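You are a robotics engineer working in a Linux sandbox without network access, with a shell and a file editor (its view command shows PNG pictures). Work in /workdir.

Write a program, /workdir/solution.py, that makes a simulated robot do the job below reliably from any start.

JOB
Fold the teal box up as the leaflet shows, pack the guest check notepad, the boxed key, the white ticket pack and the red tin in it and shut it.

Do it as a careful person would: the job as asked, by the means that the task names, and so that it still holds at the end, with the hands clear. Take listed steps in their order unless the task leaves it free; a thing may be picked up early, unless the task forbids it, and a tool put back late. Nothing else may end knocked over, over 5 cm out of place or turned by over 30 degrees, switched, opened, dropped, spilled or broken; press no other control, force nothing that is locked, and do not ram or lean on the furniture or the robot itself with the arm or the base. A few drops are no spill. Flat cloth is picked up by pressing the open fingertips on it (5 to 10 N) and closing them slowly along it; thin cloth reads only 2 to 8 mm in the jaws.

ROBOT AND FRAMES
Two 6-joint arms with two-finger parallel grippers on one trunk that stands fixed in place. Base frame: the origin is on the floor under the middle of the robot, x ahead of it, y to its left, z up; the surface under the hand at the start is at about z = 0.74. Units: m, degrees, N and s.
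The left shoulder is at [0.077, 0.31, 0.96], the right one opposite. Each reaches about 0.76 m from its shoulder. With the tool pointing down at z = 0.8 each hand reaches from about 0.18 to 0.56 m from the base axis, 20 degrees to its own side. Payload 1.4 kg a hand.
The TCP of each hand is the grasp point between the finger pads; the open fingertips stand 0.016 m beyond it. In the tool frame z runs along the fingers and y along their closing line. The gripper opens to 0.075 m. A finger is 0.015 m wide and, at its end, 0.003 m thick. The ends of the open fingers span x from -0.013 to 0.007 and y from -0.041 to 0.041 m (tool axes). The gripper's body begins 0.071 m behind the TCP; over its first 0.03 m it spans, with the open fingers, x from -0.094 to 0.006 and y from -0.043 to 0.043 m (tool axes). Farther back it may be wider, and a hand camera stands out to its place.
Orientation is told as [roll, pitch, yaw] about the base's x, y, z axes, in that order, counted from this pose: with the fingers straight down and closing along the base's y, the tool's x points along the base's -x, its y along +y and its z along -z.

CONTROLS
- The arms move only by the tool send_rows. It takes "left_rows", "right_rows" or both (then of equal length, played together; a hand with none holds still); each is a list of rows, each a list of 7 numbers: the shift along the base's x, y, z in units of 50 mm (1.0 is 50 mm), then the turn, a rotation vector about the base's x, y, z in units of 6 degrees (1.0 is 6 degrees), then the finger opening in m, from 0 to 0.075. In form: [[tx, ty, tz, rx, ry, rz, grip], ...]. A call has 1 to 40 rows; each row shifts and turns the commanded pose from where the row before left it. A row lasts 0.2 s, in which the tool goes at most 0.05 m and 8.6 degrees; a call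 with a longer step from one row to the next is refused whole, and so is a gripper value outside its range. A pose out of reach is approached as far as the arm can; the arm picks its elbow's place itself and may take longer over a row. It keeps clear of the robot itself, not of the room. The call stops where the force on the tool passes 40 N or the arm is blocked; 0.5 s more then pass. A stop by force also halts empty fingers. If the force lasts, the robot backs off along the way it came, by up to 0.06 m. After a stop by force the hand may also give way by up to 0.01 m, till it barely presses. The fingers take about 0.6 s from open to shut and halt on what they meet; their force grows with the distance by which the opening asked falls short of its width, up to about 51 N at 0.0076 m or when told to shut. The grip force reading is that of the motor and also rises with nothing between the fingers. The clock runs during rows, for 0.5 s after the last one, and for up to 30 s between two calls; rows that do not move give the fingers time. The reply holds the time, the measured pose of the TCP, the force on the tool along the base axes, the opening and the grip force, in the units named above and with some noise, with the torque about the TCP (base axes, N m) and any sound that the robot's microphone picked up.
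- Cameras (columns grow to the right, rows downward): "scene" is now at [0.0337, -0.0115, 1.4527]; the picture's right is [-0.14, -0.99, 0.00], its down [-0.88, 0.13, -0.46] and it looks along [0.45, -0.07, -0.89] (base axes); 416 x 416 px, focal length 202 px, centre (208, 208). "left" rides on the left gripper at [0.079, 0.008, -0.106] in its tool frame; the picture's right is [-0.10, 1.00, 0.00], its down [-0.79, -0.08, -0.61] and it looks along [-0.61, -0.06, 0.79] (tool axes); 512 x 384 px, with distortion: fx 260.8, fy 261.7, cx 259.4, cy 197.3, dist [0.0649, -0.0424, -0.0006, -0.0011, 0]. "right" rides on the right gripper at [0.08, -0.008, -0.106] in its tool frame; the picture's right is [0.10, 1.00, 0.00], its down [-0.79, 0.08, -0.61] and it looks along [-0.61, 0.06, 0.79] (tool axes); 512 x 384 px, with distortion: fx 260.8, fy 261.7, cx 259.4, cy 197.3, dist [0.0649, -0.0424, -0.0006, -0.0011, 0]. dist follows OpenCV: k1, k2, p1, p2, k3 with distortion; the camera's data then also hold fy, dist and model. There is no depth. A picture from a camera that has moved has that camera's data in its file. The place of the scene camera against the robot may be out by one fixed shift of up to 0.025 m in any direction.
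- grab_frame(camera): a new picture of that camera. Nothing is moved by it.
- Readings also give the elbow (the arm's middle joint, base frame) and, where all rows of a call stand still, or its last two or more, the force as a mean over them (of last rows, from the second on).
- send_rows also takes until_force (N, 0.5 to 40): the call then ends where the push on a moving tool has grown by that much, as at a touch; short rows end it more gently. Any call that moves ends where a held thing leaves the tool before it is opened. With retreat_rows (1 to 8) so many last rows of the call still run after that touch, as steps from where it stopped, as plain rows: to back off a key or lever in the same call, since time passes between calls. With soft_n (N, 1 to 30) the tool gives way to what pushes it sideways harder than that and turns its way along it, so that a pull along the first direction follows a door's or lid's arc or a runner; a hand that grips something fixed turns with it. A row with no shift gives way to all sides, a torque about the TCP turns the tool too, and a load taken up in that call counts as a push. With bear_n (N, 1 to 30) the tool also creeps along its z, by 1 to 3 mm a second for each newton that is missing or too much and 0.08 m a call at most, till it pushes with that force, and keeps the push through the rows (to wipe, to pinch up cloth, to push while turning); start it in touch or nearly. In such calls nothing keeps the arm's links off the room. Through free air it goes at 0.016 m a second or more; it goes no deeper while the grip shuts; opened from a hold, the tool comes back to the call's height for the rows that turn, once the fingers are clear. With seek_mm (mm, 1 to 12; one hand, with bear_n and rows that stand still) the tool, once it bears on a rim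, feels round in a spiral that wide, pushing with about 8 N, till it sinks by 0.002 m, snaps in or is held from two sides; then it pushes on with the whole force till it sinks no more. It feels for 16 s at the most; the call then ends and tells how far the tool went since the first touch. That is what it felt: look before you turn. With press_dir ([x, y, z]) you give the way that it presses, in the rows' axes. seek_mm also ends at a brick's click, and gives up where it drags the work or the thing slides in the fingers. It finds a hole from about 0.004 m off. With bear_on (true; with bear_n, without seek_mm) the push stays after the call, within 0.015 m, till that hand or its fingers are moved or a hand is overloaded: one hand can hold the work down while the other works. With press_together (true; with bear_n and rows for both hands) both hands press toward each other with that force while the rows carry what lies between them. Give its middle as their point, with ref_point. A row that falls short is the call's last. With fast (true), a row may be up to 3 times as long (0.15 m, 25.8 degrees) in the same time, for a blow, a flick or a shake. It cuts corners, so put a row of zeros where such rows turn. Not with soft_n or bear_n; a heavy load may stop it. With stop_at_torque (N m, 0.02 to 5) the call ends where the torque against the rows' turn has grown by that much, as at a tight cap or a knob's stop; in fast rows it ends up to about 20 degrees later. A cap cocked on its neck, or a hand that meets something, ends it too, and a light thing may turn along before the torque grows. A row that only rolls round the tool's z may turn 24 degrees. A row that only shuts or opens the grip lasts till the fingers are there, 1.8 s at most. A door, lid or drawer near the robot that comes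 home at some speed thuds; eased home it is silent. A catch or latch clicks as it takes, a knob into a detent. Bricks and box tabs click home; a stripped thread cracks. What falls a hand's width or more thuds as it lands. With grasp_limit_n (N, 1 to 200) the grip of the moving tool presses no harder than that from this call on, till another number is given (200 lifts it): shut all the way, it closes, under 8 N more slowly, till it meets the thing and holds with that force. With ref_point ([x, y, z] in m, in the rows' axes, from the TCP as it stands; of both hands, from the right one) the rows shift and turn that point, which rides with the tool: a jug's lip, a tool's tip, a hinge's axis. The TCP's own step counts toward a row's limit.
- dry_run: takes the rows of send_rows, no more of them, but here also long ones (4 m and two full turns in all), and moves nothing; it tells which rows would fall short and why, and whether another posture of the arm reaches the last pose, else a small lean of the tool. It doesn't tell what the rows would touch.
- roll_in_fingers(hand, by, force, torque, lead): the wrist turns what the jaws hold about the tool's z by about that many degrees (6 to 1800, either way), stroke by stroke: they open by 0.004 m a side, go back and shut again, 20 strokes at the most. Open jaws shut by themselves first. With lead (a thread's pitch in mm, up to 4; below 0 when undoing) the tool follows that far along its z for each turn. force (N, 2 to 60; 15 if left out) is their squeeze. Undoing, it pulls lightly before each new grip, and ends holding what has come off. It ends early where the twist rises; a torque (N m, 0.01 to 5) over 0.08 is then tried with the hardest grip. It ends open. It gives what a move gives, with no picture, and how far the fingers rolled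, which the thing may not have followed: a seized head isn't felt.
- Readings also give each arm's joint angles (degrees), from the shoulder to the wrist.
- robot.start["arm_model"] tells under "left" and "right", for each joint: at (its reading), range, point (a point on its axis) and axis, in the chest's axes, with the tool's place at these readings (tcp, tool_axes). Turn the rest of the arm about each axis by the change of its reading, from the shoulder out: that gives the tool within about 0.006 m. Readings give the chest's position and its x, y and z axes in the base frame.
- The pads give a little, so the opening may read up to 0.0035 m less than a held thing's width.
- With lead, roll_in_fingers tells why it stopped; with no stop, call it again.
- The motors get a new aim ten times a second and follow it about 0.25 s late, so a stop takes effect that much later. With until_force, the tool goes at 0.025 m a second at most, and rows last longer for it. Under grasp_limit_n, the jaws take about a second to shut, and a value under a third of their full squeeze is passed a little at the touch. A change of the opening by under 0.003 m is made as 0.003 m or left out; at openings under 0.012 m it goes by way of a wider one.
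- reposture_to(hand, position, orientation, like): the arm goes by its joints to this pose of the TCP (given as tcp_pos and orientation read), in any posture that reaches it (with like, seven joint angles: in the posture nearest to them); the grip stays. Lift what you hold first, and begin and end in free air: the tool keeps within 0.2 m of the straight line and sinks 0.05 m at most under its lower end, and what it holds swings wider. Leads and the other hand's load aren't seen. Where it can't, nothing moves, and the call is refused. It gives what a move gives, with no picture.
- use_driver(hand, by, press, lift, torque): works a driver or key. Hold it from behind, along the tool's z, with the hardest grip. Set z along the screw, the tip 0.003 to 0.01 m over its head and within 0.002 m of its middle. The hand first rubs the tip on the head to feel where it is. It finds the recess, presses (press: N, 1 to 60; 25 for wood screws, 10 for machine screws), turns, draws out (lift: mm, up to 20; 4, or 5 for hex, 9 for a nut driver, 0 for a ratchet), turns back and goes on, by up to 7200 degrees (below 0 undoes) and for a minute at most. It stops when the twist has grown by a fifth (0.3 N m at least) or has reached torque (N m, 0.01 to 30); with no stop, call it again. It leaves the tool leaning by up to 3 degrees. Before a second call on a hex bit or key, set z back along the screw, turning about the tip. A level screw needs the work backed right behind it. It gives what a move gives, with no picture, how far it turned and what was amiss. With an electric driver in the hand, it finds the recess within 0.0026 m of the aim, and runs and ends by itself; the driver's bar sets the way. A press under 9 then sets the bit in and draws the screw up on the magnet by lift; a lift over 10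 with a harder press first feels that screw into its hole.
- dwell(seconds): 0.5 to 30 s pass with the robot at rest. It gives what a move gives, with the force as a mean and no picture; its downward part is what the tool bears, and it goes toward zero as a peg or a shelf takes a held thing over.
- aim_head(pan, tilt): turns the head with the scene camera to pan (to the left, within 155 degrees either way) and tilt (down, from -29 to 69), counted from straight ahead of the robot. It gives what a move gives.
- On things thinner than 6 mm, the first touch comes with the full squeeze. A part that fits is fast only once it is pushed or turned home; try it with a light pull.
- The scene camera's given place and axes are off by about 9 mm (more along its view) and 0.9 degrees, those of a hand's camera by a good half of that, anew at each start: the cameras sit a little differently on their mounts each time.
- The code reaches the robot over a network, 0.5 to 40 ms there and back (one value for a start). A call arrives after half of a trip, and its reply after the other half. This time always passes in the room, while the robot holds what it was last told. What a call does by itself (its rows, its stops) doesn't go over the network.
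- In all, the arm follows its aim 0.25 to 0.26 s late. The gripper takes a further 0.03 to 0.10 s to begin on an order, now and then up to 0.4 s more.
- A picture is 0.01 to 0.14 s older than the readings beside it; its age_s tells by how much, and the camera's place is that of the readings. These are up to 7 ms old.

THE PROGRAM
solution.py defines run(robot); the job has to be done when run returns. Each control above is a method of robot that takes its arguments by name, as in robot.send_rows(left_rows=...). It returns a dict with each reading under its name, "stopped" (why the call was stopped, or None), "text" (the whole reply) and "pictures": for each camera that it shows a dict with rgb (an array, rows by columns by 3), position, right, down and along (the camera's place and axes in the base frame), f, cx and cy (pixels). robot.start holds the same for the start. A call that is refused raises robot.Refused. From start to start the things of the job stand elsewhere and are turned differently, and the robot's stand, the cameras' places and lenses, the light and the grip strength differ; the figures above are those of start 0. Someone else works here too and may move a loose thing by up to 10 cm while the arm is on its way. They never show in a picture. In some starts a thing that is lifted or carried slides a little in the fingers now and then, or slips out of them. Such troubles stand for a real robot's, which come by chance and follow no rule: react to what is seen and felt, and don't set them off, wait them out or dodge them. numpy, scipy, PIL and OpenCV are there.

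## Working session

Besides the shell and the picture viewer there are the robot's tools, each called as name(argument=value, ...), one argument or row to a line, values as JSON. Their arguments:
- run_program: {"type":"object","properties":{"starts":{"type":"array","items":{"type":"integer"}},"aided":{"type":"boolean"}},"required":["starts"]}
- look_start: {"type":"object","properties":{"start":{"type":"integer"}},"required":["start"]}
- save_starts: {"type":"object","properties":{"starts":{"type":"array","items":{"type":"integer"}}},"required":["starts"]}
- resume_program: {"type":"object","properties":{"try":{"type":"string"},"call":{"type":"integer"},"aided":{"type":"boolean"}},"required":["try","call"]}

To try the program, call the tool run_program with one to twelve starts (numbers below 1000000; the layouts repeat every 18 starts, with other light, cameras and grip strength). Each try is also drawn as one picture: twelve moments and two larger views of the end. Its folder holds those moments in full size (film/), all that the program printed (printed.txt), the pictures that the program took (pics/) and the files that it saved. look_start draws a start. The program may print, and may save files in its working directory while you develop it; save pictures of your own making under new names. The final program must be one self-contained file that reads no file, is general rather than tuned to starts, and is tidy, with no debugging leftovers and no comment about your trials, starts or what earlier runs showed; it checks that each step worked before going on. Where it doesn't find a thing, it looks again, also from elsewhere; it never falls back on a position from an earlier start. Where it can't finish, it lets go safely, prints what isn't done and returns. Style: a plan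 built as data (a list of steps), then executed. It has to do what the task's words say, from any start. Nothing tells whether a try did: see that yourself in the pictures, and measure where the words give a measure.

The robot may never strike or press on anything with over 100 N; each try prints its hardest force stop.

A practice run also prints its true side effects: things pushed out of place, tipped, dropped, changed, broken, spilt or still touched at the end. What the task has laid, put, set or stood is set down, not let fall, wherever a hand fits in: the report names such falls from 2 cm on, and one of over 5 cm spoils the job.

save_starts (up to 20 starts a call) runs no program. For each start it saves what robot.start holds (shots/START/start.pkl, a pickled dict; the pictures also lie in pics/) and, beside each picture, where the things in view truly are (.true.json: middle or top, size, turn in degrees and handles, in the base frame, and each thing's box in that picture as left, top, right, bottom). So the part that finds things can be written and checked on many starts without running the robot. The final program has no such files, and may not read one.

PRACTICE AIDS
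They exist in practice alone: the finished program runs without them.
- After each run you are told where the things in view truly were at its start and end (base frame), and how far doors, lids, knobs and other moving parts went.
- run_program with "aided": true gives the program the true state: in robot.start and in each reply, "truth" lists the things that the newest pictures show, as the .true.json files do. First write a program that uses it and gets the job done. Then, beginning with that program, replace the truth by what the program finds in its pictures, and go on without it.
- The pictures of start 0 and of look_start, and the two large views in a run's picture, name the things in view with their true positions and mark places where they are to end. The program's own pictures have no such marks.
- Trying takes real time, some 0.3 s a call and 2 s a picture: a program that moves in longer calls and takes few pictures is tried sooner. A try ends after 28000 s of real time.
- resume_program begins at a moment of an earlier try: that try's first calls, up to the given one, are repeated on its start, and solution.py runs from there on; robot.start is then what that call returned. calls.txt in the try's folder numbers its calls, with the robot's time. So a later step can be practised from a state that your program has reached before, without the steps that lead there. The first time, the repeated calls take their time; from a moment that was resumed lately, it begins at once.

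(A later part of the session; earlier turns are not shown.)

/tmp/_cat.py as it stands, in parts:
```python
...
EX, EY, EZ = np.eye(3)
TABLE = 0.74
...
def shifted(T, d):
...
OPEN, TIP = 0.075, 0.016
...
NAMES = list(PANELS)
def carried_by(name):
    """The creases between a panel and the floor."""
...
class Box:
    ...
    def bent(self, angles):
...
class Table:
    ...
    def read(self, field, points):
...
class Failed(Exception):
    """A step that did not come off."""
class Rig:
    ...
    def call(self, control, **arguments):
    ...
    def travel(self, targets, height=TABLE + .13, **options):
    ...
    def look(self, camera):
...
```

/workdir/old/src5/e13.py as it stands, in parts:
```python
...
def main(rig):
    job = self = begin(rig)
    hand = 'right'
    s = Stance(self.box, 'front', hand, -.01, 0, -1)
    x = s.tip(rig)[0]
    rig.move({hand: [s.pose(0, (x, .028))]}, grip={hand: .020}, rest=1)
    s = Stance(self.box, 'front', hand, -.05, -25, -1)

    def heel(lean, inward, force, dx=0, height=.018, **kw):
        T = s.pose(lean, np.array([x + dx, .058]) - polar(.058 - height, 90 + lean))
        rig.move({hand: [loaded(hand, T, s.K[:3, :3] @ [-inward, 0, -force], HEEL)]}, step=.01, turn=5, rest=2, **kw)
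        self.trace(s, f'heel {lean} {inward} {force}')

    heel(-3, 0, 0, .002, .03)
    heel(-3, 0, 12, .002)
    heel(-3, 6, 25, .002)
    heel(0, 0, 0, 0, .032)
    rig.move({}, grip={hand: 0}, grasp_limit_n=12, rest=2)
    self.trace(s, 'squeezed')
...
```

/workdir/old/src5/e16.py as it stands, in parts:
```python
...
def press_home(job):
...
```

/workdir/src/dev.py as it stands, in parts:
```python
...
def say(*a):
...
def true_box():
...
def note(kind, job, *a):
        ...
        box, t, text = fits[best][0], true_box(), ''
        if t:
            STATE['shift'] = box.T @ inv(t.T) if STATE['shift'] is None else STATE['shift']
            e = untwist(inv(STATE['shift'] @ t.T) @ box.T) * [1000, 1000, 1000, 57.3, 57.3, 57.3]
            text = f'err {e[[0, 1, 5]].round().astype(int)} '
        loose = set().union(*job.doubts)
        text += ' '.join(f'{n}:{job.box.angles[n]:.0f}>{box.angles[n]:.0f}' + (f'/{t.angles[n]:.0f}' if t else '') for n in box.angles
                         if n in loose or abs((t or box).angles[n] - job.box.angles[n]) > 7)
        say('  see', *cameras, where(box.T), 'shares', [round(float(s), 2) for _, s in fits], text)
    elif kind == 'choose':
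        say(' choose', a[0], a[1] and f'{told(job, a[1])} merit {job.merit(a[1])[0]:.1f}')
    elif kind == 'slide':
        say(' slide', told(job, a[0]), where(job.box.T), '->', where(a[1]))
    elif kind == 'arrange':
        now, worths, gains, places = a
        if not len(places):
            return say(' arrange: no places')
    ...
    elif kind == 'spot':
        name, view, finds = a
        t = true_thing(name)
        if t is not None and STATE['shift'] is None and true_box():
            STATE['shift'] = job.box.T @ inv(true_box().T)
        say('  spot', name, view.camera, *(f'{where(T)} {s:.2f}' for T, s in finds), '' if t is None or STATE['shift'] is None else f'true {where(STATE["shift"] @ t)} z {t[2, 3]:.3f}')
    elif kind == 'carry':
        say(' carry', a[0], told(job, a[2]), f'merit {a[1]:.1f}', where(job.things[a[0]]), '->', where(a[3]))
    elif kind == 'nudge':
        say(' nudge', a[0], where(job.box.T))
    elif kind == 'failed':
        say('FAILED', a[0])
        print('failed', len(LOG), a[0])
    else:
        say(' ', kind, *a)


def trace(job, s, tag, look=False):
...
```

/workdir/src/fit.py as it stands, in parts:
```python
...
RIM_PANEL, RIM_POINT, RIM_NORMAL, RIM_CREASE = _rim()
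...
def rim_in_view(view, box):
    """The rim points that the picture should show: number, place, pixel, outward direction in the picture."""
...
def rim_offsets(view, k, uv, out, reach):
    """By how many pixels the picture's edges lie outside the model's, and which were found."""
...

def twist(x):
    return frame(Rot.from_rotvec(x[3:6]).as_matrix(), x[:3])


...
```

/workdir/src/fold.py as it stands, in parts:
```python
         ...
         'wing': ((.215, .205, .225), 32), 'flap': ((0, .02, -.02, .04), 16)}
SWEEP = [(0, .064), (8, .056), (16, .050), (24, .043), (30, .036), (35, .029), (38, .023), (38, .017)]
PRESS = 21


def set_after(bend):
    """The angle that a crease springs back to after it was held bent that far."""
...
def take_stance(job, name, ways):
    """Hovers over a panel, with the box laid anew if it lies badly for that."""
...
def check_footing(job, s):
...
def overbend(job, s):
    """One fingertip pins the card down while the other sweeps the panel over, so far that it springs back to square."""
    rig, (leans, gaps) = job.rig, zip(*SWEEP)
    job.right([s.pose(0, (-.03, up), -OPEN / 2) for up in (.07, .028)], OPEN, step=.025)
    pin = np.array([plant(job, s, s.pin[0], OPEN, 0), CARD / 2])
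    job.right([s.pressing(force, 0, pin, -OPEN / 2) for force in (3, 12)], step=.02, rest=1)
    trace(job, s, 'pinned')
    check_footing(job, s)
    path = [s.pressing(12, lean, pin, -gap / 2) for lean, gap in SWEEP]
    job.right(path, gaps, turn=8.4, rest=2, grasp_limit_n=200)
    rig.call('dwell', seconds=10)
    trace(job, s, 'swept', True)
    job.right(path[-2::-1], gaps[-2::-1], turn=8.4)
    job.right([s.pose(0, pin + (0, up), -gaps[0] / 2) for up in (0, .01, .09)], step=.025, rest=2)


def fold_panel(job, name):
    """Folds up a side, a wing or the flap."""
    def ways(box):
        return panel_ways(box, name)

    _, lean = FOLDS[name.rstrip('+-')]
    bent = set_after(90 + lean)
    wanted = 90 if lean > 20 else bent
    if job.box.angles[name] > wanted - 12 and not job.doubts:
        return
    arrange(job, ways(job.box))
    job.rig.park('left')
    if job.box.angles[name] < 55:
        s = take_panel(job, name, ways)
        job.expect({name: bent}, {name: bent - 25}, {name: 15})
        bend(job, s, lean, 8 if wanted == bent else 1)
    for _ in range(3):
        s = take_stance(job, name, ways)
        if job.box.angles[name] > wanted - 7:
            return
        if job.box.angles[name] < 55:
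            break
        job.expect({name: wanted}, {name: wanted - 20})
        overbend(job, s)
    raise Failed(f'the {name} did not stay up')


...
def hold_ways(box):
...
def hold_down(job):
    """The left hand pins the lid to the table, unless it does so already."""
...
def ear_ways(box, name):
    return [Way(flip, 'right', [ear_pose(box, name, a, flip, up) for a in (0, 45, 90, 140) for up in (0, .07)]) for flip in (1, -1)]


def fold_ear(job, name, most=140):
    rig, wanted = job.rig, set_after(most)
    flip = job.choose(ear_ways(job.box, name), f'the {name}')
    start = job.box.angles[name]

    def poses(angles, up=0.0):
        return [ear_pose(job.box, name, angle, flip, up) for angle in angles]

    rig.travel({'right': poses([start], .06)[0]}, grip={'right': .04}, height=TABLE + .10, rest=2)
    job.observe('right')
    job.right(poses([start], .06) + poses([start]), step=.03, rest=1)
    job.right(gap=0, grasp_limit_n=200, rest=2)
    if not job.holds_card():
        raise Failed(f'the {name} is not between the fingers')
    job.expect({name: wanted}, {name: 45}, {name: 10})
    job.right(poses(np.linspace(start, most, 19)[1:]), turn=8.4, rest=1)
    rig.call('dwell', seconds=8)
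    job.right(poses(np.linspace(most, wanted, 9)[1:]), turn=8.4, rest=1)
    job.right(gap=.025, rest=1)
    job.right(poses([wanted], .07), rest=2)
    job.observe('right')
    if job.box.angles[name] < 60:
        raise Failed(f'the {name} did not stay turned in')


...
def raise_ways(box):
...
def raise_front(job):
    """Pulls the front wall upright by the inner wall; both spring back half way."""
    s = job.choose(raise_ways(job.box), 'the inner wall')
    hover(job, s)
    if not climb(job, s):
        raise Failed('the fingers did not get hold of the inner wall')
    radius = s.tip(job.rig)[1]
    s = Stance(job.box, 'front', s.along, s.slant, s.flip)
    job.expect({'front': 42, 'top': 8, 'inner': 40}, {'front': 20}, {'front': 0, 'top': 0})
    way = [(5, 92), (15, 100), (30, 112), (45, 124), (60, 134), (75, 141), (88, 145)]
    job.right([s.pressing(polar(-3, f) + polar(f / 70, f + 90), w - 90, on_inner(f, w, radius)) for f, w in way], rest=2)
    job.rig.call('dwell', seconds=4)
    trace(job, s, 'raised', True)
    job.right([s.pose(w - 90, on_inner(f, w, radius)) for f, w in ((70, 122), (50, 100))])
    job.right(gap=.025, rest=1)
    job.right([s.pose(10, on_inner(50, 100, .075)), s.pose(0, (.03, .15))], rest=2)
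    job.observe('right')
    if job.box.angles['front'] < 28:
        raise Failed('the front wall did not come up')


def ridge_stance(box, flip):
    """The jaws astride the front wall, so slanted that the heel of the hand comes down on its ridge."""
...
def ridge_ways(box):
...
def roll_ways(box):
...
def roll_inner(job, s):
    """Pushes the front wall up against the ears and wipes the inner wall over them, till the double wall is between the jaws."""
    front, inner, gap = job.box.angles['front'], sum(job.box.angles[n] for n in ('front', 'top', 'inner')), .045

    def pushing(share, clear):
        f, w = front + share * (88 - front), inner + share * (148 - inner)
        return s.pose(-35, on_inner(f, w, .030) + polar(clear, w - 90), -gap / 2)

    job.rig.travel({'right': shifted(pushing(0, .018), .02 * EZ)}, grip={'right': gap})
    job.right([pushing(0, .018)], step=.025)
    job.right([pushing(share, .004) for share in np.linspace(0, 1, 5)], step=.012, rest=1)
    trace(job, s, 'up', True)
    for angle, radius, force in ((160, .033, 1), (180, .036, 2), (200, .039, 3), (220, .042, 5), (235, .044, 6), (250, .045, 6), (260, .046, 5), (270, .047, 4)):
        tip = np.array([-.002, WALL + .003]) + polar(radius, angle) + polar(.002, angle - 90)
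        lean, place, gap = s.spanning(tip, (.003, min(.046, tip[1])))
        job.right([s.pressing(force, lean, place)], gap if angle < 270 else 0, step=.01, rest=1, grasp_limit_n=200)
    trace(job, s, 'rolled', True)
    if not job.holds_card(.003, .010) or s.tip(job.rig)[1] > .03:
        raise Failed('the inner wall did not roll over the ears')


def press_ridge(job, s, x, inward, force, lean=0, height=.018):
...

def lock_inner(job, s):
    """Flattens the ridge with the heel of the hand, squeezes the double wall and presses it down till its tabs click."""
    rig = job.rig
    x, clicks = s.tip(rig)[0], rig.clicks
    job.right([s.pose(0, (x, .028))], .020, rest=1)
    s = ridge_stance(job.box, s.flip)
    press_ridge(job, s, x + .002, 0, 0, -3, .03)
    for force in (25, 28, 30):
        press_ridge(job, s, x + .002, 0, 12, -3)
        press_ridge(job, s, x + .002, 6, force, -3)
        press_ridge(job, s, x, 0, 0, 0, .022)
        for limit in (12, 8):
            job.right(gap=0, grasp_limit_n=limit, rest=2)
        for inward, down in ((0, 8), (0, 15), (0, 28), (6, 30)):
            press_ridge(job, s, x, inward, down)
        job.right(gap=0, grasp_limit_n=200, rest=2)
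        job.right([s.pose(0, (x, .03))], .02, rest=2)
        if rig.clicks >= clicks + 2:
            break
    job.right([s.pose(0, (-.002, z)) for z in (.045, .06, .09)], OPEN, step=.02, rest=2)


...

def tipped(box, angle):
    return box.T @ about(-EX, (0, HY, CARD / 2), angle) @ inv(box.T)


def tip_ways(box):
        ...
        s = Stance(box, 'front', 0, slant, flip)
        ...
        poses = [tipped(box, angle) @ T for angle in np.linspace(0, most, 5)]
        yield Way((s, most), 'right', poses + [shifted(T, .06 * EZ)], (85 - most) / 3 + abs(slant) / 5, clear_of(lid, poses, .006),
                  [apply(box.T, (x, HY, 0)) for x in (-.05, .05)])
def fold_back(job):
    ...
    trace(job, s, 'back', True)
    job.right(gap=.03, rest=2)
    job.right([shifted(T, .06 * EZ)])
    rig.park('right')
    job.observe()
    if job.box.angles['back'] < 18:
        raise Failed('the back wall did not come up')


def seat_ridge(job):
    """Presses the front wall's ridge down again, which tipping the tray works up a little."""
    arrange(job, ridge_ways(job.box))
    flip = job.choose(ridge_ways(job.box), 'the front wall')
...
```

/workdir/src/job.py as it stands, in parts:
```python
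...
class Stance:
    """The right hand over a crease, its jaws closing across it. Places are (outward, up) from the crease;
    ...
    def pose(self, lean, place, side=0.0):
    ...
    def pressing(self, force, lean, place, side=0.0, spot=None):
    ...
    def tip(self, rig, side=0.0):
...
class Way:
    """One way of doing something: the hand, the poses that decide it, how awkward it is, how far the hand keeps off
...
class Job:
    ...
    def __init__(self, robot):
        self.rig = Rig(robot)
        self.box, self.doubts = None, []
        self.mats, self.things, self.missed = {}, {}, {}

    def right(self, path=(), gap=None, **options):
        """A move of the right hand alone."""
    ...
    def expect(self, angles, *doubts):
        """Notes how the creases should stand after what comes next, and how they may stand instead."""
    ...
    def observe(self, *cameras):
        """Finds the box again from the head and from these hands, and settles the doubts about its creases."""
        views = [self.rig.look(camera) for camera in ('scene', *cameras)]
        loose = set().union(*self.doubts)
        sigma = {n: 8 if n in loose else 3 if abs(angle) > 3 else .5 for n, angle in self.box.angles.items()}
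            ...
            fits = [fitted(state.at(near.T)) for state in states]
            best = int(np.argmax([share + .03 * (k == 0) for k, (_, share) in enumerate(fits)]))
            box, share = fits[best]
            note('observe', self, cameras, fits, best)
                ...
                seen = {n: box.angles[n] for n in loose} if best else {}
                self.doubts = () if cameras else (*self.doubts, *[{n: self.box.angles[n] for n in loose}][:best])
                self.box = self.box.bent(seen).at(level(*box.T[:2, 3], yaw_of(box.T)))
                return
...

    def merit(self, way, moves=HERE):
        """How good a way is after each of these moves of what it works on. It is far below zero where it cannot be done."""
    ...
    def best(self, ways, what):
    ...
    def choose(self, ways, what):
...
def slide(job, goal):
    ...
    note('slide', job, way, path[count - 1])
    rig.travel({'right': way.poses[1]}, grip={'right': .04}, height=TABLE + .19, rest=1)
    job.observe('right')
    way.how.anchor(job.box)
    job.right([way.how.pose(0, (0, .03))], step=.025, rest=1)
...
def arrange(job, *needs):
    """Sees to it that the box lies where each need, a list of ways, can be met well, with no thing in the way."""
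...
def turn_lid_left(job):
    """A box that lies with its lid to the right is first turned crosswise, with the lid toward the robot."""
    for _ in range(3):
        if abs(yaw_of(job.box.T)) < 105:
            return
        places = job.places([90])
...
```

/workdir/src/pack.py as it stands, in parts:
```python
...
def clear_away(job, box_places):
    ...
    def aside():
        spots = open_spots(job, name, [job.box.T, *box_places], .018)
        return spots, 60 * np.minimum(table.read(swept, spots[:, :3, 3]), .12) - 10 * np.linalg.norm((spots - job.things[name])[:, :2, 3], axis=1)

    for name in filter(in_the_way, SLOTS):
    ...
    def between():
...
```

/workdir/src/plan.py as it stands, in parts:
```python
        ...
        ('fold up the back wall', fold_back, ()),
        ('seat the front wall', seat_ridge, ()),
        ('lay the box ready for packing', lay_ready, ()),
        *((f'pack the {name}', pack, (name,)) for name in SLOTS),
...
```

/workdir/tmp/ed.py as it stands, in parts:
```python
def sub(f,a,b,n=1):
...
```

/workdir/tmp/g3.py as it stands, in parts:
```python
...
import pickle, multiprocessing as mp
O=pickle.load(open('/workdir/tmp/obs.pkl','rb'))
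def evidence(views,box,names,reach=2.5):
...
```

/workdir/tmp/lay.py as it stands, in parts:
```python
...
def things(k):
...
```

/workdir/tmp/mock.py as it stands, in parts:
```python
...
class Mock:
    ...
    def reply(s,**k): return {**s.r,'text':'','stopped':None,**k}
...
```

```bash
cd /workdir; cp -r src old/src8; cat tmp/ed.py; cat > tmp/e1.py <<'E'
import sys; sys.path.insert(0,'/workdir/tmp')
from ed import *
sub('fit.py','''def twist(x):''','''def evidence(views, box, names=NAMES):
    """How well the pictures bear out the cut edges of these panels: an edge that is met counts for it, one that is not against."""
    total = 0.0
    for view in views:
        k, _, uv, out = rim_in_view(view, box)
        meant = np.isin(RIM_PANEL[k], [NAMES.index(n) for n in names]) & ~RIM_CREASE[k]
        if meant.any():
            offset, found = rim_offsets(view, k[meant], uv[meant], out[meant], 2.5)
            total += np.sum(found * np.exp(-(offset / 2.5) ** 2) - .3)
    return total


def twist(x):''')
sub('job.py','''        self.box, self.doubts = None, []
''','''        self.box, self.doubts, self.views = None, (), []
''')
sub('job.py','''        views = [self.rig.look(camera) for camera in ('scene', *cameras)]
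''','''        views = self.views = [self.rig.look(camera) for camera in ('scene', *cameras)]
''')
sub('job.py','''            best = int(np.argmax([share + .03 * (k == 0) for k, (_, share) in enumerate(fits)]))
''','''            best = int(np.argmax([evidence(views, box) + 10 * (k == 0) for k, (box, _) in enumerate(fits)]))
''')
sub('job.py','''                self.doubts = () if cameras else (*self.doubts, *[{n: self.box.angles[n] for n in loose}][:best])
''','''                if cameras:
                    self.doubts = ()
                elif best:
                    self.doubts = (*self.doubts, {n: self.box.angles[n] for n in loose})
''')
sub('job.py','''    def merit(self''','''    def gauge(self, name, angles):
        """Takes for a crease that one of these angles which the last pictures bear out best."""
        carried = [n for n in NAMES if name in carried_by(n)]
        scores = ndimage.gaussian_filter1d([evidence(self.views, self.box.bent({name: angle}), carried) for angle in angles], .7)
        note('gauge', self, name, angles[scores.argmax()], scores.max())
        if scores.max() > 4:
            self.box = self.box.bent({name: angles[scores.argmax()]})

    def merit(self''')
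sub('job.py',"grip={'right': .04}, height=TABLE + .19, rest=1)\n    job.observe('right')\n    way.how","grip={'right': .056}, height=TABLE + .19, rest=1)\n    job.observe('right')\n    way.how")
sub('dev.py',"""    elif kind == 'nudge':""","""    elif kind == 'gauge':
        say('  gauge', a[0], a[1], f'score {a[2]:.0f}', true_box() and f'true {true_box().angles[a[0]]:.0f}')
    elif kind == 'nudge':""")
sub('dev.py',"[round(float(s), 2) for _, s in fits], text)","[round(float(s), 2) for _, s in fits], [round(evidence(job.views, b)) for b, _ in fits] if len(fits) > 1 else '', text)")
sub('fold.py','SWEEP = [(0, .064), (8, .056), (16, .050), (24, .043), (30, .036), (35, .029), (38, .023), (38, .017)]','SWEEP = [(0, .064), (8, .058), (16, .053), (24, .048), (31, .043), (38, .037), (38, .030), (38, .023), (38, .017)]')
between('fold.py','''    job.right([s.pressing(force, 0, pin, -OPEN / 2) for force in (3, 12)]''','''    job.right([s.pose(0, pin + (0, up)''','''    job.right([s.pressing(force, 0, pin, -OPEN / 2) for force in (3, 18)], step=.02, rest=1)
    trace(job, s, 'pinned')
    check_footing(job, s)
    path = [s.pressing(PRESS, lean, pin, -gap / 2) for lean, gap in SWEEP]
    job.right(path, gaps, turn=8.4, rest=2, grasp_limit_n=200)
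    trace(job, s, 'swept', True)
    if rig.reply['right_grip_force'] < 1.5:
        job.right([s.pressing(PRESS, leans[-1], pin, -.013 / 2)], .013, rest=2)
    rig.call('dwell', seconds=10)
    trace(job, s, 'swept', True)
    job.right(path[-2::-1], gaps[-2::-1], turn=8.4)
''')
between('fold.py','''    for _ in range(3):
        s = take_stance(job, name, ways)
        if job.box.angles[name] > wanted - 7:''','''    raise Failed(f'the {name} did not stay up')''','''    for attempt, short in enumerate((10, 10, 12, 16)):
        s = take_stance(job, name, ways)
        if attempt:
            job.gauge(name, np.arange(56, 91, 2))
        if job.box.angles[name] >= wanted - short:
            return
        if job.box.angles[name] < 55:
            break
        job.expect({name: wanted - 5})
        overbend(job, s)
''')
sub('fold.py',"for a in (0, 45, 90, 140) for up","for a in (0, 45, 90, EAR_BEND) for up")
sub('fold.py',"PRESS = 21\n","PRESS = 21\nEAR_BEND = 153\n")
sub('fold.py','''def fold_ear(job, name, most=140):
    rig, wanted = job.rig, set_after(most)
''','''def fold_ear(job, name):
    """An ear has to spring back no farther than square, or it jams on the wall that comes up against it."""
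    rig, wanted = job.rig, set_after(EAR_BEND)
''')
sub('fold.py','''    job.right(poses(np.linspace(start, most, 19)[1:]), turn=8.4, rest=1)
    rig.call('dwell', seconds=8)
    job.right(poses(np.linspace(most, wanted, 9)[1:]), turn=8.4, rest=1)
''','''    job.right(poses(np.linspace(start, EAR_BEND, 20)[1:]), turn=8.4, rest=1)
    rig.call('dwell', seconds=8)
    trace(job, Stance(job.box, 'side' + name[-1], 0, 0, 1), name, True)
    job.right(poses(np.linspace(EAR_BEND, wanted, 9)[1:]), turn=8.4, rest=1)
''')
sub('fold.py',"s.tip(job.rig)[1] > .03:","s.tip(job.rig)[1] > .046:")
between('fold.py','def lock_inner','def tipped','''def press_home(job, s, x):
    """Squeezes the double wall lightly and presses it down with the heel of the hand, so that its tabs go into the floor."""
    press_ridge(job, s, x, 0, 0, 0, .022)
    for limit in (12, 8):
        job.right(gap=0, grasp_limit_n=limit, rest=2)
    for inward, down in ((0, 8), (0, 15), (0, 28), (6, 30)):
        press_ridge(job, s, x, inward, down)
    job.right(gap=0, grasp_limit_n=200, rest=2)
    job.right([s.pose(0, (x, .03))], .02, rest=2)


def leave_front(job, s):
    job.right([s.pose(0, (-.002, z)) for z in (.045, .06, .09)], OPEN, step=.02, rest=2)
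    job.observe('right')


def lock_inner(job, s):
    """Flattens the ridge with the heel of the hand and presses the wall home, till its tabs have clicked."""
    rig = job.rig
    x, clicks = s.tip(rig)[0], rig.clicks
    job.right([s.pose(0, (x, .028))], .020, rest=1)
    s = ridge_stance(job.box, s.flip)
    press_ridge(job, s, x + .002, 0, 0, -3, .03)
    for force in (25, 28, 30):
        press_ridge(job, s, x + .002, 0, 12, -3)
        press_ridge(job, s, x + .002, 6, force, -3)
        press_home(job, s, x)
        if rig.clicks >= clicks + 2:
            job.expect(LOCKED, *SPRUNG)
            break
    leave_front(job, s)


def fold_front(job):
    """Front wall up, inner wall rolled over the ears and clicked into the floor."""
    if job.doubts:
        s = ridge_stance(job.box, job.choose(ridge_ways(job.box), 'the front wall'))
        job.rig.travel({'right': s.pose(0, (-.002, .10))}, grip={'right': OPEN}, height=TABLE + .14, rest=2)
        job.observe('right')
    if job.box.angles['front'] > 80:
        return
    flat = job.box.angles['front'] < 28
    arrange(job, hold_ways(job.box), roll_ways(job.box), *[raise_ways(job.box)] * flat)
    hold_down(job)
    if flat:
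        raise_front(job)
    s = job.choose(roll_ways(job.box), 'the front wall')
    job.expect({}, *SPRUNG, RAISED, LOCKED)
    roll_inner(job, s)
    lock_inner(job, s)
    if job.box.angles['front'] < 80:
        raise Failed('the inner wall did not click home')


''')
sub('fold.py',"EAR_BEND = 153\n","""EAR_BEND = 153

# How the front wall stands after it was pulled up, after the inner wall was rolled but did not hold, and when it is locked.
RAISED = {'front': 50, 'top': 2, 'inner': 46}
SPRUNG = {'front': 51, 'top': 22, 'inner': 68}, {'front': 53, 'top': 46, 'inner': 64}
LOCKED = {'front': 90, 'top': 88, 'inner': 92, 'front ear-': 90, 'front ear+': 90, 'side-': 89, 'side+': 89}
""")
sub('fold.py',"job.expect({'front': 42, 'top': 8, 'inner': 40}, {'front': 20}, {'front': 0, 'top': 0})","job.expect(RAISED, {'front': 20}, {'front': 0})")
sub('fold.py',"""        yield Way((s, most), 'right', poses + [shifted(T, .06 * EZ)], (85""","""        after = [shifted(T, .06 * EZ), ridge_stance(box, flip).pose(0, (0, 0))]
        yield Way((s, most), 'right', poses + after, (85""")
between('fold.py','''    job.right(gap=.03, rest=2)
    job.right([shifted(T, .06 * EZ)])''','''    if job.box.angles['back'] < 18:
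        raise''','''    x = s.tip(rig)[0]
    job.right(gap=.015, rest=2)
    s = ridge_stance(job.box, s.flip)
    press_ridge(job, s, x, 0, 0, 0, .032)
    press_home(job, s, x)
    leave_front(job, s)
''')
s=open('/workdir/src/fold.py').read(); open('/workdir/src/fold.py','w').write(s[:s.index('\n\ndef seat_ridge')])
sub('plan.py',"        ('seat the front wall', seat_ridge, ()),\n","")
sub('pack.py',"""        return spots, 60 * np.minimum(table.read(swept, spots[:, :3, 3]), .12) - 10 * np.linalg.norm((spots - job.things[name])[:, :2, 3], axis=1)
""","""        effort = 10 * np.linalg.norm((spots - job.things[name])[:, :2, 3], axis=1) + 50 * np.maximum(spots[:, 0, 3] - .46, 0)
        return spots, 60 * np.minimum(table.read(swept, spots[:, :3, 3]), .12) - effort
""")
E
python3 tmp/e1.py; ./build.sh ""; python3 tmp/undefined.py; tail -30 src/fold.py
```

```text
def sub(f,a,b,n=1):
    p='/workdir/src/'+f; s=open(p).read(); assert s.count(a)>=1,(f,a); assert n==0 or s.count(a)==n,(f,a,s.count(a)); open(p,'w').write(s.replace(a,b))
def between(f,a,b,new):
    """replace from the start of a up to the start of b"""
    p='/workdir/src/'+f; s=open(p).read(); i=s.index(a); j=s.index(b,i+1) if b else len(s); open(p,'w').write(s[:i]+new+s[j:])
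undefined set()
unused ['run', 'run'] twice {'run'}
    rig = job.rig
    if job.box.angles['back'] > 18:
        return
    arrange(job, tip_ways(job.box))
    s, most = job.choose(tip_ways(job.box), 'the front wall')
    rig.travel({'right': s.pose(0, (-.002, .09))}, grip={'right': .035}, height=TABLE + .12, rest=1)
    job.observe('right')
    s.anchor(job.box)
    job.right([s.pose(0, (-.002, z)) for z in (.09, .032)], step=.03, rest=1)
    job.right(gap=0, grasp_limit_n=200, rest=2)
    if not job.holds_card(.003, .009):
        raise Failed('the front wall is not between the fingers')
    T = rig.pose('right')
    path = [tipped(job.box, angle) @ T for angle in np.linspace(0, most, 13)]
    job.expect({'back': .55 * most - 14}, {'back': 0})
    for k in range(1, 13, 3):
        job.right([loaded('right', P, -1.5 * EZ) for P in path[k:k + 3]], step=.02, rest=1)
        trace(job, s, 'tipping', True)
    rig.call('dwell', seconds=10)
    trace(job, s, 'tipped', True)
    job.right(path[-2::-1], step=.02, rest=1)
    trace(job, s, 'back', True)
    x = s.tip(rig)[0]
    job.right(gap=.015, rest=2)
    s = ridge_stance(job.box, s.flip)
    press_ridge(job, s, x, 0, 0, 0, .032)
    press_home(job, s, x)
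    leave_front(job, s)
    if job.box.angles['back'] < 18:
        raise Failed('the back wall did not come up')
```

run_program(
  starts=[33,20,23,25,27,30],
  aided=true,
)

```text
start 33: the program ran to its end; ended at 1067 s after 702 calls; force stops 0; side effects: none; picture: runs/068_start33/film.png
truly, at the start (base frame, m): teal box middle [0.387, -0.188, 0.741], turned -18.0 degrees; guest check notepad middle [0.439, 0.121, 0.75], turned -90.0 degrees; teal box inside top [0.387, -0.186, 0.742], turned -18.0 degrees; boxed key middle [0.315, 0.125, 0.748], turned 63.0 degrees; white ticket pack middle [0.612, 0.144, 0.748], turned 91.0 degrees; red tin middle [0.598, 0.233, 0.748], turned 119.0 degrees; teal box left lid wing middle [0.338, 0.044, 0.741], turned to 0.0 degrees (shut 90.0, open 0.0); teal box back wall middle [0.419, -0.09, 0.741], turned to -0.0 degrees (shut 90.0, open 0.0); teal box left side middle [0.265, -0.147, 0.741], turned to 0.0 degrees (shut 90.0, open 0.0); teal box front wall middle [0.355, -0.285, 0.741], turned to -0.0 degrees (shut 90.0, open 0.0); teal box left back ear middle [0.297, -0.051, 0.741], turned to 0.0 degrees (shut 90.0, open 0.0); teal box left front ear middle [0.233, -0.244, 0.741], turned to 0.0 degrees (shut 90.0, open 0.0); teal box wall top middle [0.346, -0.313, 0.741], turned to -0.0 degrees (shut 90.0, open 0.0); teal box right side middle [0.509, -0.228, 0.741], turned to -0.0 degrees (shut 90.0, open 0.0); teal box lid flap middle [0.479, 0.093, 0.741], turned to -0.0 degrees (shut 90.0, open 0.0); teal box lid middle [0.449, 0.003, 0.741], turned to -0.0 degrees (shut 90.0, open 0.0)
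truly, at the end (base frame, m): teal box middle [0.365, -0.237, 0.741], turned 35.0 degrees; guest check notepad middle [0.343, -0.21, 0.75], turned -54.0 degrees; teal box inside top [0.364, -0.236, 0.742], turned 35.0 degrees; boxed key middle [0.379, -0.256, 0.75], turned 36.0 degrees; white ticket pack middle [0.612, 0.144, 0.748], turned 91.0 degrees; red tin middle [0.598, 0.233, 0.748], turned 119.0 degrees; teal box left side middle [0.282, -0.294, 0.769], turned to 89.6 degrees (shut 90.0, open 0.0); teal box wall top middle [0.406, -0.296, 0.796], turned to 87.7 degrees (shut 90.0, open 0.0); short divider middle [0.316, -0.625, 0.755], turned -90.0 degrees; short divider middle [0.35, -0.625, 0.755], turned -90.0 degrees; teal box front wall middle [0.407, -0.298, 0.769], turned to 89.5 degrees (shut 90.0, open 0.0); teal box inner wall middle [0.404, -0.294, 0.769], turned to 91.6 degrees (shut 90.0, open 0.0); teal box left back ear middle [0.264, -0.218, 0.768], turned to 89.1 degrees (shut 90.0, open 0.0); divider rest middle [0.35, -0.625, 0.746], turned -90.0 degrees; long divider middle [0.384, -0.625, 0.755], turned -90.0 degrees; teal box back wall middle [0.307, -0.153, 0.743], turned to 4.3 degrees (shut 90.0, open 0.0)
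truly, parts that move: teal box left lid wing turns from 90 (shut) to 0 (open) degrees: 0 at the start, 0 to 156.9 on the way, 91.2 at the end; teal box back wall turns from 90 (shut) to 0 (open) degrees: -0 at the start, -0.9 to 73.2 on the way, 4.3 at the end; teal box left side turns from 90 (shut) to 0 (open) degrees: 0 at the start, 0 to 145 on the way, 89.6 at the end; teal box front wall turns from 90 (shut) to 0 (open) degrees: -0 at the start, -0.3 to 90.5 on the way, 89.5 at the end; teal box left back ear turns from 90 (shut) to 0 (open) degrees: 0 at the start, -14.6 to 153 on the way, 89.1 at the end; teal box left front ear turns from 90 (shut) to 0 (open) degrees: 0 at the start, -14.7 to 152.4 on the way, 89.6 at the end; teal box wall top turns from 90 (shut) to 0 (open) degrees: -0 at the start, -0.8 to 90.1 on the way, 87.7 at the end; teal box right side turns from 90 (shut) to 0 (open) degrees: -0 at the start, -0 to 150.3 on the way, 89.5 at the end
failed 630 the box does not look as it should
failed 664 the box does not look as it should
failed 665 the box does not look as it should
failed 668 the box does not look as it should
failed 699 the box does not look as it should
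failed 700 the box does not look as it should
failed 701 the box does not look as it should
failed 702 the box does not look as it should
STOPPED in step 15 the box does not look as it should

start 20: the program ran to its end; ended at 593 s after 350 calls; force stops 0; side effects: order box lid is still touched; picture: runs/068_start20/film.png
truly, at the start (base frame, m): teal box middle [0.429, -0.271, 0.741], turned 21.0 degrees; guest check notepad middle [0.491, 0.124, 0.748], turned 7.0 degrees; teal box inside top [0.428, -0.27, 0.742], turned 21.0 degrees; boxed key middle [0.373, 0.098, 0.749], turned 131.0 degrees; white ticket pack middle [0.574, 0.023, 0.748], turned 139.0 degrees; red tin middle [0.671, 0.031, 0.748], turned -118.0 degrees; teal box back wall middle [0.393, -0.175, 0.741], turned to -0.0 degrees (shut 90.0, open 0.0); teal box lid middle [0.358, -0.083, 0.741], turned to -0.0 degrees (shut 90.0, open 0.0); teal box left back ear middle [0.273, -0.221, 0.741], turned to 0.0 degrees (shut 90.0, open 0.0); teal box left lid wing middle [0.246, -0.121, 0.741], turned to -0.0 degrees (shut 90.0, open 0.0); teal box left side middle [0.308, -0.316, 0.741], turned to -0.0 degrees (shut 90.0, open 0.0); teal box right back ear middle [0.513, -0.131, 0.741], turned to 0.0 degrees (shut 90.0, open 0.0); teal box right lid wing middle [0.468, -0.038, 0.741], turned to 0.0 degrees (shut 90.0, open 0.0); teal box lid flap middle [0.325, 0.006, 0.741], turned to -0.0 degrees (shut 90.0, open 0.0); teal box right side middle [0.549, -0.226, 0.741], turned to 0.0 degrees (shut 90.0, open 0.0); teal box front wall middle [0.464, -0.366, 0.741], turned to -0.0 degrees (shut 90.0, open 0.0)
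truly, at the end (base frame, m): teal box middle [0.383, -0.27, 0.741], turned 4.0 degrees; guest check notepad middle [0.491, 0.124, 0.748], turned 7.0 degrees; teal box inside top [0.383, -0.269, 0.742], turned 4.0 degrees; boxed key middle [0.349, 0.151, 0.748], turned 87.0 degrees; white ticket pack middle [0.574, 0.023, 0.748], turned 139.0 degrees; red tin middle [0.671, 0.031, 0.748], turned -118.0 degrees; teal box lid flap middle [0.365, 0.025, 0.741], turned to 0.3 degrees (shut 90.0, open 0.0); teal box left front ear middle [0.308, -0.347, 0.775], turned to 90.4 degrees (shut 90.0, open 0.0); teal box lid middle [0.371, -0.07, 0.741], turned to 0.1 degrees (shut 90.0, open 0.0); teal box left side middle [0.276, -0.277, 0.768], turned to 75.0 degrees (shut 90.0, open 0.0); teal box right lid wing middle [0.489, -0.058, 0.741], turned to 0.2 degrees (shut 90.0, open 0.0); teal box front wall middle [0.39, -0.372, 0.741], turned to 0.6 degrees (shut 90.0, open 0.0); teal box inner wall middle [0.393, -0.422, 0.762], turned to 45.9 degrees (shut 90.0, open 0.0); teal box wall top middle [0.392, -0.402, 0.742], turned to 1.6 degrees (shut 90.0, open 0.0); teal box left lid wing middle [0.252, -0.073, 0.741], turned to -0.0 degrees (shut 90.0, open 0.0); teal box back wall middle [0.377, -0.168, 0.741], turned to -0.1 degrees (shut 90.0, open 0.0)
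truly, parts that move: teal box back wall turns from 90 (shut) to 0 (open) degrees: -0 at the start, -0.8 to 1.9 on the way, -0.1 at the end; teal box lid turns from 90 (shut) to 0 (open) degrees: -0 at the start, -0.3 to 1.7 on the way, 0.1 at the end; teal box left back ear turns from 90 (shut) to 0 (open) degrees: 0 at the start, -0.3 to 153.1 on the way, 90.7 at the end; teal box left lid wing turns from 90 (shut) to 0 (open) degrees: -0 at the start, -0 to -0 on the way, -0 at the end; teal box left side turns from 90 (shut) to 0 (open) degrees: -0 at the start, -0 to 133 on the way, 75 at the end; teal box right back ear turns from 90 (shut) to 0 (open) degrees: 0 at the start, -11.4 to 152.2 on the way, 90.1 at the end; teal box right lid wing turns from 90 (shut) to 0 (open) degrees: 0 at the start, 0 to 0.2 on the way, 0.2 at the end; teal box lid flap turns from 90 (shut) to 0 (open) degrees: -0 at the start, -0 to 0.3 on the way, 0.3 at the end
failed 305 the front ear- did not stay turned in
failed 320 the front ear- is not between the fingers
failed 335 the front ear- is not between the fingers
failed 350 the front ear- is not between the fingers
STOPPED in step 6 the front ear- is not between the fingers

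start 23: the program ran to its end; ended at 385 s after 250 calls; force stops 1, the hardest at 40 N; side effects: none; picture: runs/068_start23/film.png
truly, at the start (base frame, m): teal box middle [0.424, -0.185, 0.741], turned -167.0 degrees; guest check notepad middle [0.521, 0.139, 0.748], turned -79.0 degrees; teal box inside top [0.424, -0.186, 0.742], turned -167.0 degrees; boxed key middle [0.365, 0.148, 0.748], turned 172.0 degrees; white ticket pack middle [0.651, 0.155, 0.748], turned 156.0 degrees; red tin middle [0.628, 0.068, 0.748], turned -110.0 degrees; teal box right front ear middle [0.276, -0.116, 0.741], turned to -0.0 degrees (shut 90.0, open 0.0); teal box right side middle [0.299, -0.214, 0.741], turned to 0.0 degrees (shut 90.0, open 0.0); teal box front wall middle [0.4, -0.085, 0.741], turned to -0.0 degrees (shut 90.0, open 0.0); teal box wall top middle [0.393, -0.056, 0.741], turned to -0.0 degrees (shut 90.0, open 0.0); teal box inner wall middle [0.387, -0.028, 0.741], turned to -0.0 degrees (shut 90.0, open 0.0); teal box right back ear middle [0.322, -0.313, 0.741], turned to 0.0 degrees (shut 90.0, open 0.0); teal box back wall middle [0.447, -0.284, 0.741], turned to -0.0 degrees (shut 90.0, open 0.0); teal box left front ear middle [0.525, -0.057, 0.741], turned to -0.0 degrees (shut 90.0, open 0.0); teal box left side middle [0.549, -0.155, 0.741], turned to 0.0 degrees (shut 90.0, open 0.0); teal box right lid wing middle [0.355, -0.411, 0.741], turned to 0.0 degrees (shut 90.0, open 0.0)
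truly, at the end (base frame, m): teal box middle [0.415, -0.1, 0.741], turned 93.0 degrees; guest check notepad middle [0.521, 0.139, 0.748], turned -79.0 degrees; teal box inside top [0.413, -0.1, 0.742], turned 93.0 degrees; boxed key middle [0.365, 0.148, 0.748], turned 172.0 degrees; white ticket pack middle [0.651, 0.155, 0.748], turned 156.0 degrees; red tin middle [0.628, 0.068, 0.748], turned -110.0 degrees; teal box right side middle [0.409, 0.014, 0.766], turned to 63.6 degrees (shut 90.0, open 0.0); teal box right back ear middle [0.308, 0.008, 0.766], turned to 0.4 degrees (shut 90.0, open 0.0); teal box right front ear middle [0.511, 0.018, 0.765], turned to 0.4 degrees (shut 90.0, open 0.0); teal box back wall middle [0.313, -0.105, 0.741], turned to -1.0 degrees (shut 90.0, open 0.0); teal box front wall middle [0.517, -0.095, 0.741], turned to 0.3 degrees (shut 90.0, open 0.0); teal box wall top middle [0.547, -0.093, 0.741], turned to -0.0 degrees (shut 90.0, open 0.0); teal box right lid wing middle [0.205, 0.009, 0.738], turned to 1.1 degrees (shut 90.0, open 0.0); teal box inner wall middle [0.576, -0.092, 0.741], turned to -0.0 degrees (shut 90.0, open 0.0); teal box left side middle [0.42, -0.203, 0.769], turned to 85.0 degrees (shut 90.0, open 0.0); teal box lid middle [0.214, -0.109, 0.738], turned to -1.8 degrees (shut 90.0, open 0.0)
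truly, parts that move: teal box right front ear turns from 90 (shut) to 0 (open) degrees: -0 at the start, -0 to 0.5 on the way, 0.4 at the end; teal box right side turns from 90 (shut) to 0 (open) degrees: 0 at the start, 0 to 118.6 on the way, 63.6 at the end; teal box front wall turns from 90 (shut) to 0 (open) degrees: -0 at the start, -0 to 0.7 on the way, 0.3 at the end; teal box wall top turns from 90 (shut) to 0 (open) degrees: -0 at the start, -0 to -0 on the way, -0 at the end; teal box inner wall turns from 90 (shut) to 0 (open) degrees: -0 at the start, -0 to -0 on the way, -0 at the end; teal box right back ear turns from 90 (shut) to 0 (open) degrees: 0 at the start, 0 to 0.5 on the way, 0.4 at the end; teal box back wall turns from 90 (shut) to 0 (open) degrees: -0 at the start, -1 to 0.5 on the way, -1 at the end; teal box left front ear turns from 90 (shut) to 0 (open) degrees: -0 at the start, -10.4 to 0.2 on the way, 0.2 at the end
failed 101 the side- did not stay up
failed 228 the box does not look as it should
failed 236 the box does not look as it should
failed 243 the box does not look as it should
failed 250 the box does not look as it should
STOPPED in step 4 the box does not look as it should

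start 25: the program ran to its end; ended at 1664 s after 1006 calls; force stops 0; side effects: none; picture: runs/068_start25/film.png
truly, at the start (base frame, m): teal box middle [0.447, -0.277, 0.741], turned -9.0 degrees; guest check notepad middle [0.469, 0.109, 0.748], turned 116.0 degrees; teal box inside top [0.448, -0.275, 0.742], turned -9.0 degrees; boxed key middle [0.339, 0.009, 0.75], turned 90.0 degrees; white ticket pack middle [0.712, 0.138, 0.748], turned 96.0 degrees; red tin middle [0.598, 0.155, 0.748], turned -18.0 degrees; teal box left back ear middle [0.337, -0.156, 0.741], turned to 0.0 degrees (shut 90.0, open 0.0); teal box left side middle [0.32, -0.256, 0.741], turned to -0.0 degrees (shut 90.0, open 0.0); teal box left lid wing middle [0.362, -0.056, 0.741], turned to -0.0 degrees (shut 90.0, open 0.0); teal box back wall middle [0.463, -0.176, 0.741], turned to 0.0 degrees (shut 90.0, open 0.0); teal box lid middle [0.479, -0.078, 0.741], turned to -0.0 degrees (shut 90.0, open 0.0); teal box left front ear middle [0.305, -0.357, 0.741], turned to 0.0 degrees (shut 90.0, open 0.0); teal box lid flap middle [0.494, 0.015, 0.741], turned to 0.0 degrees (shut 90.0, open 0.0); teal box front wall middle [0.431, -0.378, 0.741], turned to -0.0 degrees (shut 90.0, open 0.0); teal box right back ear middle [0.59, -0.196, 0.741], turned to 0.0 degrees (shut 90.0, open 0.0); teal box right lid wing middle [0.597, -0.093, 0.741], turned to 0.0 degrees (shut 90.0, open 0.0)
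truly, at the end (base frame, m): teal box middle [0.466, -0.337, 0.741], turned 70.0 degrees; guest check notepad middle [0.432, -0.331, 0.75], turned 149.0 degrees; teal box inside top [0.465, -0.337, 0.742], turned 70.0 degrees; boxed key middle [0.483, -0.337, 0.75], turned 59.0 degrees; white ticket pack middle [0.508, -0.353, 0.759], turned 149.0 degrees; red tin middle [0.434, -0.321, 0.766], turned 39.0 degrees; teal box left lid wing middle [0.247, -0.361, 0.788], turned to 90.4 degrees (shut 90.0, open 0.0); teal box left back ear middle [0.373, -0.38, 0.769], turned to 88.3 degrees (shut 90.0, open 0.0); teal box lid flap middle [0.207, -0.243, 0.801], turned to 61.0 degrees (shut 90.0, open 0.0); teal box lid middle [0.28, -0.27, 0.766], turned to -2.9 degrees (shut 90.0, open 0.0); teal box left side middle [0.432, -0.432, 0.769], turned to 89.2 degrees (shut 90.0, open 0.0); teal box back wall middle [0.371, -0.303, 0.747], turned to 13.0 degrees (shut 90.0, open 0.0); teal box right lid wing middle [0.313, -0.178, 0.788], turned to 91.0 degrees (shut 90.0, open 0.0); teal box right back ear middle [0.42, -0.244, 0.769], turned to 85.1 degrees (shut 90.0, open 0.0); teal box wall top middle [0.534, -0.362, 0.796], turned to 86.0 degrees (shut 90.0, open 0.0); teal box inner wall middle [0.532, -0.361, 0.769], turned to 93.3 degrees (shut 90.0, open 0.0)
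truly, parts that move: teal box left back ear turns from 90 (shut) to 0 (open) degrees: 0 at the start, -7.8 to 152.3 on the way, 88.3 at the end; teal box left side turns from 90 (shut) to 0 (open) degrees: -0 at the start, -0 to 141.6 on the way, 89.2 at the end; teal box left lid wing turns from 90 (shut) to 0 (open) degrees: -0 at the start, -0.1 to 153.6 on the way, 90.4 at the end; teal box back wall turns from 90 (shut) to 0 (open) degrees: 0 at the start, -2.6 to 69.5 on the way, 13 at the end; teal box lid turns from 90 (shut) to 0 (open) degrees: -0 at the start, -2.9 to 4.3 on the way, -2.9 at the end; teal box left front ear turns from 90 (shut) to 0 (open) degrees: 0 at the start, -7.8 to 152.8 on the way, 89.6 at the end; teal box lid flap turns from 90 (shut) to 0 (open) degrees: 0 at the start, 0 to 104.9 on the way, 61 at the end; teal box front wall turns from 90 (shut) to 0 (open) degrees: -0 at the start, -0.9 to 92.8 on the way, 89.5 at the end
failed 431 the fingers did not get hold of the inner
failed 885 no hand gets at the boxed key
failed 1000 the box does not look as it should
failed 1004 no hand gets at the lid
failed 1005 no hand gets at the lid
failed 1006 no hand gets at the lid
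STOPPED in step 17 no hand gets at the lid

start 27: the program ran to its end; ended at 618 s after 366 calls; force stops 0; side effects: order box lid is still touched; picture: runs/068_start27/film.png
truly, at the start (base frame, m): teal box middle [0.486, -0.332, 0.741], turned 38.0 degrees; guest check notepad middle [0.552, 0.13, 0.748], turned -171.0 degrees; teal box inside top [0.485, -0.331, 0.742], turned 38.0 degrees; boxed key middle [0.4, 0.094, 0.748], turned 91.0 degrees; white ticket pack middle [0.681, 0.037, 0.748], turned -118.0 degrees; red tin middle [0.519, 0.012, 0.748], turned -148.0 degrees; teal box left lid wing middle [0.267, -0.244, 0.741], turned to 0.0 degrees (shut 90.0, open 0.0); teal box left back ear middle [0.322, -0.331, 0.741], turned to 0.0 degrees (shut 90.0, open 0.0); teal box lid flap middle [0.305, -0.099, 0.741], turned to 0.0 degrees (shut 90.0, open 0.0); teal box lid middle [0.363, -0.174, 0.741], turned to 0.0 degrees (shut 90.0, open 0.0); teal box back wall middle [0.423, -0.252, 0.741], turned to -0.0 degrees (shut 90.0, open 0.0); teal box right lid wing middle [0.454, -0.098, 0.741], turned to 0.0 degrees (shut 90.0, open 0.0); teal box left side middle [0.384, -0.411, 0.741], turned to 0.0 degrees (shut 90.0, open 0.0); teal box right back ear middle [0.525, -0.173, 0.741], turned to 0.0 degrees (shut 90.0, open 0.0); teal box left front ear middle [0.447, -0.491, 0.741], turned to -0.0 degrees (shut 90.0, open 0.0); teal box right side middle [0.587, -0.253, 0.741], turned to -0.0 degrees (shut 90.0, open 0.0)
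truly, at the end (base frame, m): teal box middle [0.428, -0.342, 0.741], turned -4.0 degrees; guest check notepad middle [0.552, 0.13, 0.748], turned -171.0 degrees; teal box inside top [0.428, -0.341, 0.742], turned -4.0 degrees; boxed key middle [0.4, 0.097, 0.748], turned 91.0 degrees; white ticket pack middle [0.681, 0.037, 0.748], turned -118.0 degrees; red tin middle [0.519, 0.012, 0.748], turned -148.0 degrees; teal box left front ear middle [0.344, -0.408, 0.774], turned to 90.8 degrees (shut 90.0, open 0.0); teal box lid flap middle [0.45, -0.048, 0.741], turned to 0.3 degrees (shut 90.0, open 0.0); teal box lid middle [0.443, -0.142, 0.741], turned to 0.2 degrees (shut 90.0, open 0.0); teal box left lid wing middle [0.325, -0.13, 0.741], turned to 0.3 degrees (shut 90.0, open 0.0); teal box left side middle [0.321, -0.334, 0.768], turned to 77.1 degrees (shut 90.0, open 0.0); teal box front wall middle [0.42, -0.444, 0.741], turned to 0.6 degrees (shut 90.0, open 0.0); teal box inner wall middle [0.416, -0.495, 0.762], turned to 46.0 degrees (shut 90.0, open 0.0); teal box wall top middle [0.418, -0.474, 0.742], turned to 1.0 degrees (shut 90.0, open 0.0); teal box right lid wing middle [0.562, -0.148, 0.741], turned to 0.1 degrees (shut 90.0, open 0.0); teal box back wall middle [0.435, -0.241, 0.741], turned to -0.3 degrees (shut 90.0, open 0.0)
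truly, parts that move: teal box left lid wing turns from 90 (shut) to 0 (open) degrees: 0 at the start, 0 to 0.3 on the way, 0.3 at the end; teal box left back ear turns from 90 (shut) to 0 (open) degrees: 0 at the start, -0.2 to 152.8 on the way, 90.5 at the end; teal box lid flap turns from 90 (shut) to 0 (open) degrees: 0 at the start, 0 to 0.3 on the way, 0.3 at the end; teal box lid turns from 90 (shut) to 0 (open) degrees: 0 at the start, -0.3 to 2 on the way, 0.2 at the end; teal box back wall turns from 90 (shut) to 0 (open) degrees: -0 at the start, -0.8 to 0.5 on the way, -0.3 at the end; teal box right lid wing turns from 90 (shut) to 0 (open) degrees: 0 at the start, 0 to 0.2 on the way, 0.1 at the end; teal box left side turns from 90 (shut) to 0 (open) degrees: 0 at the start, 0 to 129.6 on the way, 77.1 at the end; teal box right back ear turns from 90 (shut) to 0 (open) degrees: 0 at the start, -11.7 to 151.4 on the way, 89.6 at the end
failed 321 the front ear- did not stay turned in
failed 336 the front ear- is not between the fingers
failed 351 the front ear- is not between the fingers
failed 366 the front ear- is not between the fingers
STOPPED in step 6 the front ear- is not between the fingers

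start 30: the program ran to its end; ended at 1661 s after 1035 calls; force stops 0; side effects: none; picture: runs/068_start30/film.png
truly, at the start (base frame, m): teal box middle [0.342, -0.277, 0.741], turned -9.0 degrees; guest check notepad middle [0.563, 0.017, 0.748], turned -119.0 degrees; teal box inside top [0.342, -0.276, 0.742], turned -9.0 degrees; boxed key middle [0.247, 0.076, 0.748], turned -99.0 degrees; white ticket pack middle [0.398, 0.131, 0.748], turned 80.0 degrees; red tin middle [0.239, -0.055, 0.75], turned -145.0 degrees; teal box left lid wing middle [0.259, -0.056, 0.741], turned to -0.0 degrees (shut 90.0, open 0.0); teal box back wall middle [0.359, -0.177, 0.741], turned to -0.0 degrees (shut 90.0, open 0.0); teal box right side middle [0.469, -0.299, 0.741], turned to -0.0 degrees (shut 90.0, open 0.0); teal box lid flap middle [0.391, 0.014, 0.741], turned to 0.0 degrees (shut 90.0, open 0.0); teal box right back ear middle [0.485, -0.198, 0.741], turned to 0.0 degrees (shut 90.0, open 0.0); teal box front wall middle [0.325, -0.378, 0.741], turned to -0.0 degrees (shut 90.0, open 0.0); teal box lid middle [0.375, -0.079, 0.741], turned to 0.0 degrees (shut 90.0, open 0.0); teal box left side middle [0.215, -0.256, 0.741], turned to 0.0 degrees (shut 90.0, open 0.0); teal box wall top middle [0.32, -0.408, 0.741], turned to -0.0 degrees (shut 90.0, open 0.0); teal box left back ear middle [0.232, -0.156, 0.741], turned to 0.0 degrees (shut 90.0, open 0.0)
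truly, at the end (base frame, m): teal box middle [0.364, -0.278, 0.741], turned 30.0 degrees; guest check notepad middle [0.338, -0.25, 0.75], turned 121.0 degrees; teal box inside top [0.364, -0.277, 0.742], turned 30.0 degrees; boxed key middle [0.381, -0.294, 0.75], turned 30.0 degrees; white ticket pack middle [0.378, -0.298, 0.766], turned -59.0 degrees; red tin middle [0.346, -0.245, 0.766], turned 174.0 degrees; teal box left side middle [0.277, -0.329, 0.769], turned to 89.7 degrees (shut 90.0, open 0.0); teal box wall top middle [0.401, -0.341, 0.796], turned to 88.6 degrees (shut 90.0, open 0.0); teal box inner wall middle [0.399, -0.338, 0.769], turned to 90.6 degrees (shut 90.0, open 0.0); teal box front wall middle [0.402, -0.343, 0.769], turned to 89.5 degrees (shut 90.0, open 0.0); teal box left back ear middle [0.266, -0.251, 0.768], turned to 88.8 degrees (shut 90.0, open 0.0); short divider middle [0.266, -0.725, 0.755], turned -90.0 degrees; teal box back wall middle [0.313, -0.19, 0.742], turned to 1.9 degrees (shut 90.0, open 0.0); short divider middle [0.3, -0.725, 0.755], turned -90.0 degrees; long divider middle [0.334, -0.725, 0.755], turned -90.0 degrees; teal box right side middle [0.451, -0.227, 0.769], turned to 90.3 degrees (shut 90.0, open 0.0)
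truly, parts that move: teal box left lid wing turns from 90 (shut) to 0 (open) degrees: -0 at the start, -0 to 151.9 on the way, 86.7 at the end; teal box back wall turns from 90 (shut) to 0 (open) degrees: -0 at the start, -0.5 to 73.8 on the way, 1.9 at the end; teal box right side turns from 90 (shut) to 0 (open) degrees: -0 at the start, -0 to 149.2 on the way, 90.3 at the end; teal box lid flap turns from 90 (shut) to 0 (open) degrees: 0 at the start, 0 to 105.1 on the way, 60.5 at the end; teal box right back ear turns from 90 (shut) to 0 (open) degrees: 0 at the start, -27.7 to 151.4 on the way, 84.8 at the end; teal box front wall turns from 90 (shut) to 0 (open) degrees: -0 at the start, -0.3 to 90.9 on the way, 89.5 at the end; teal box lid turns from 90 (shut) to 0 (open) degrees: 0 at the start, -3.1 to 1.8 on the way, -2.5 at the end; teal box left side turns from 90 (shut) to 0 (open) degrees: 0 at the start, 0 to 144.4 on the way, 89.7 at the end
failed 681 the back wall did not come up
failed 722 the back wall did not come up
failed 763 the back wall did not come up
failed 931 the lid did not stay shut
failed 965 the lid did not stay shut
failed 998 the box does not look as it should
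failed 1035 the lid did not stay shut
STOPPED in step 17 the lid did not stay shut
```

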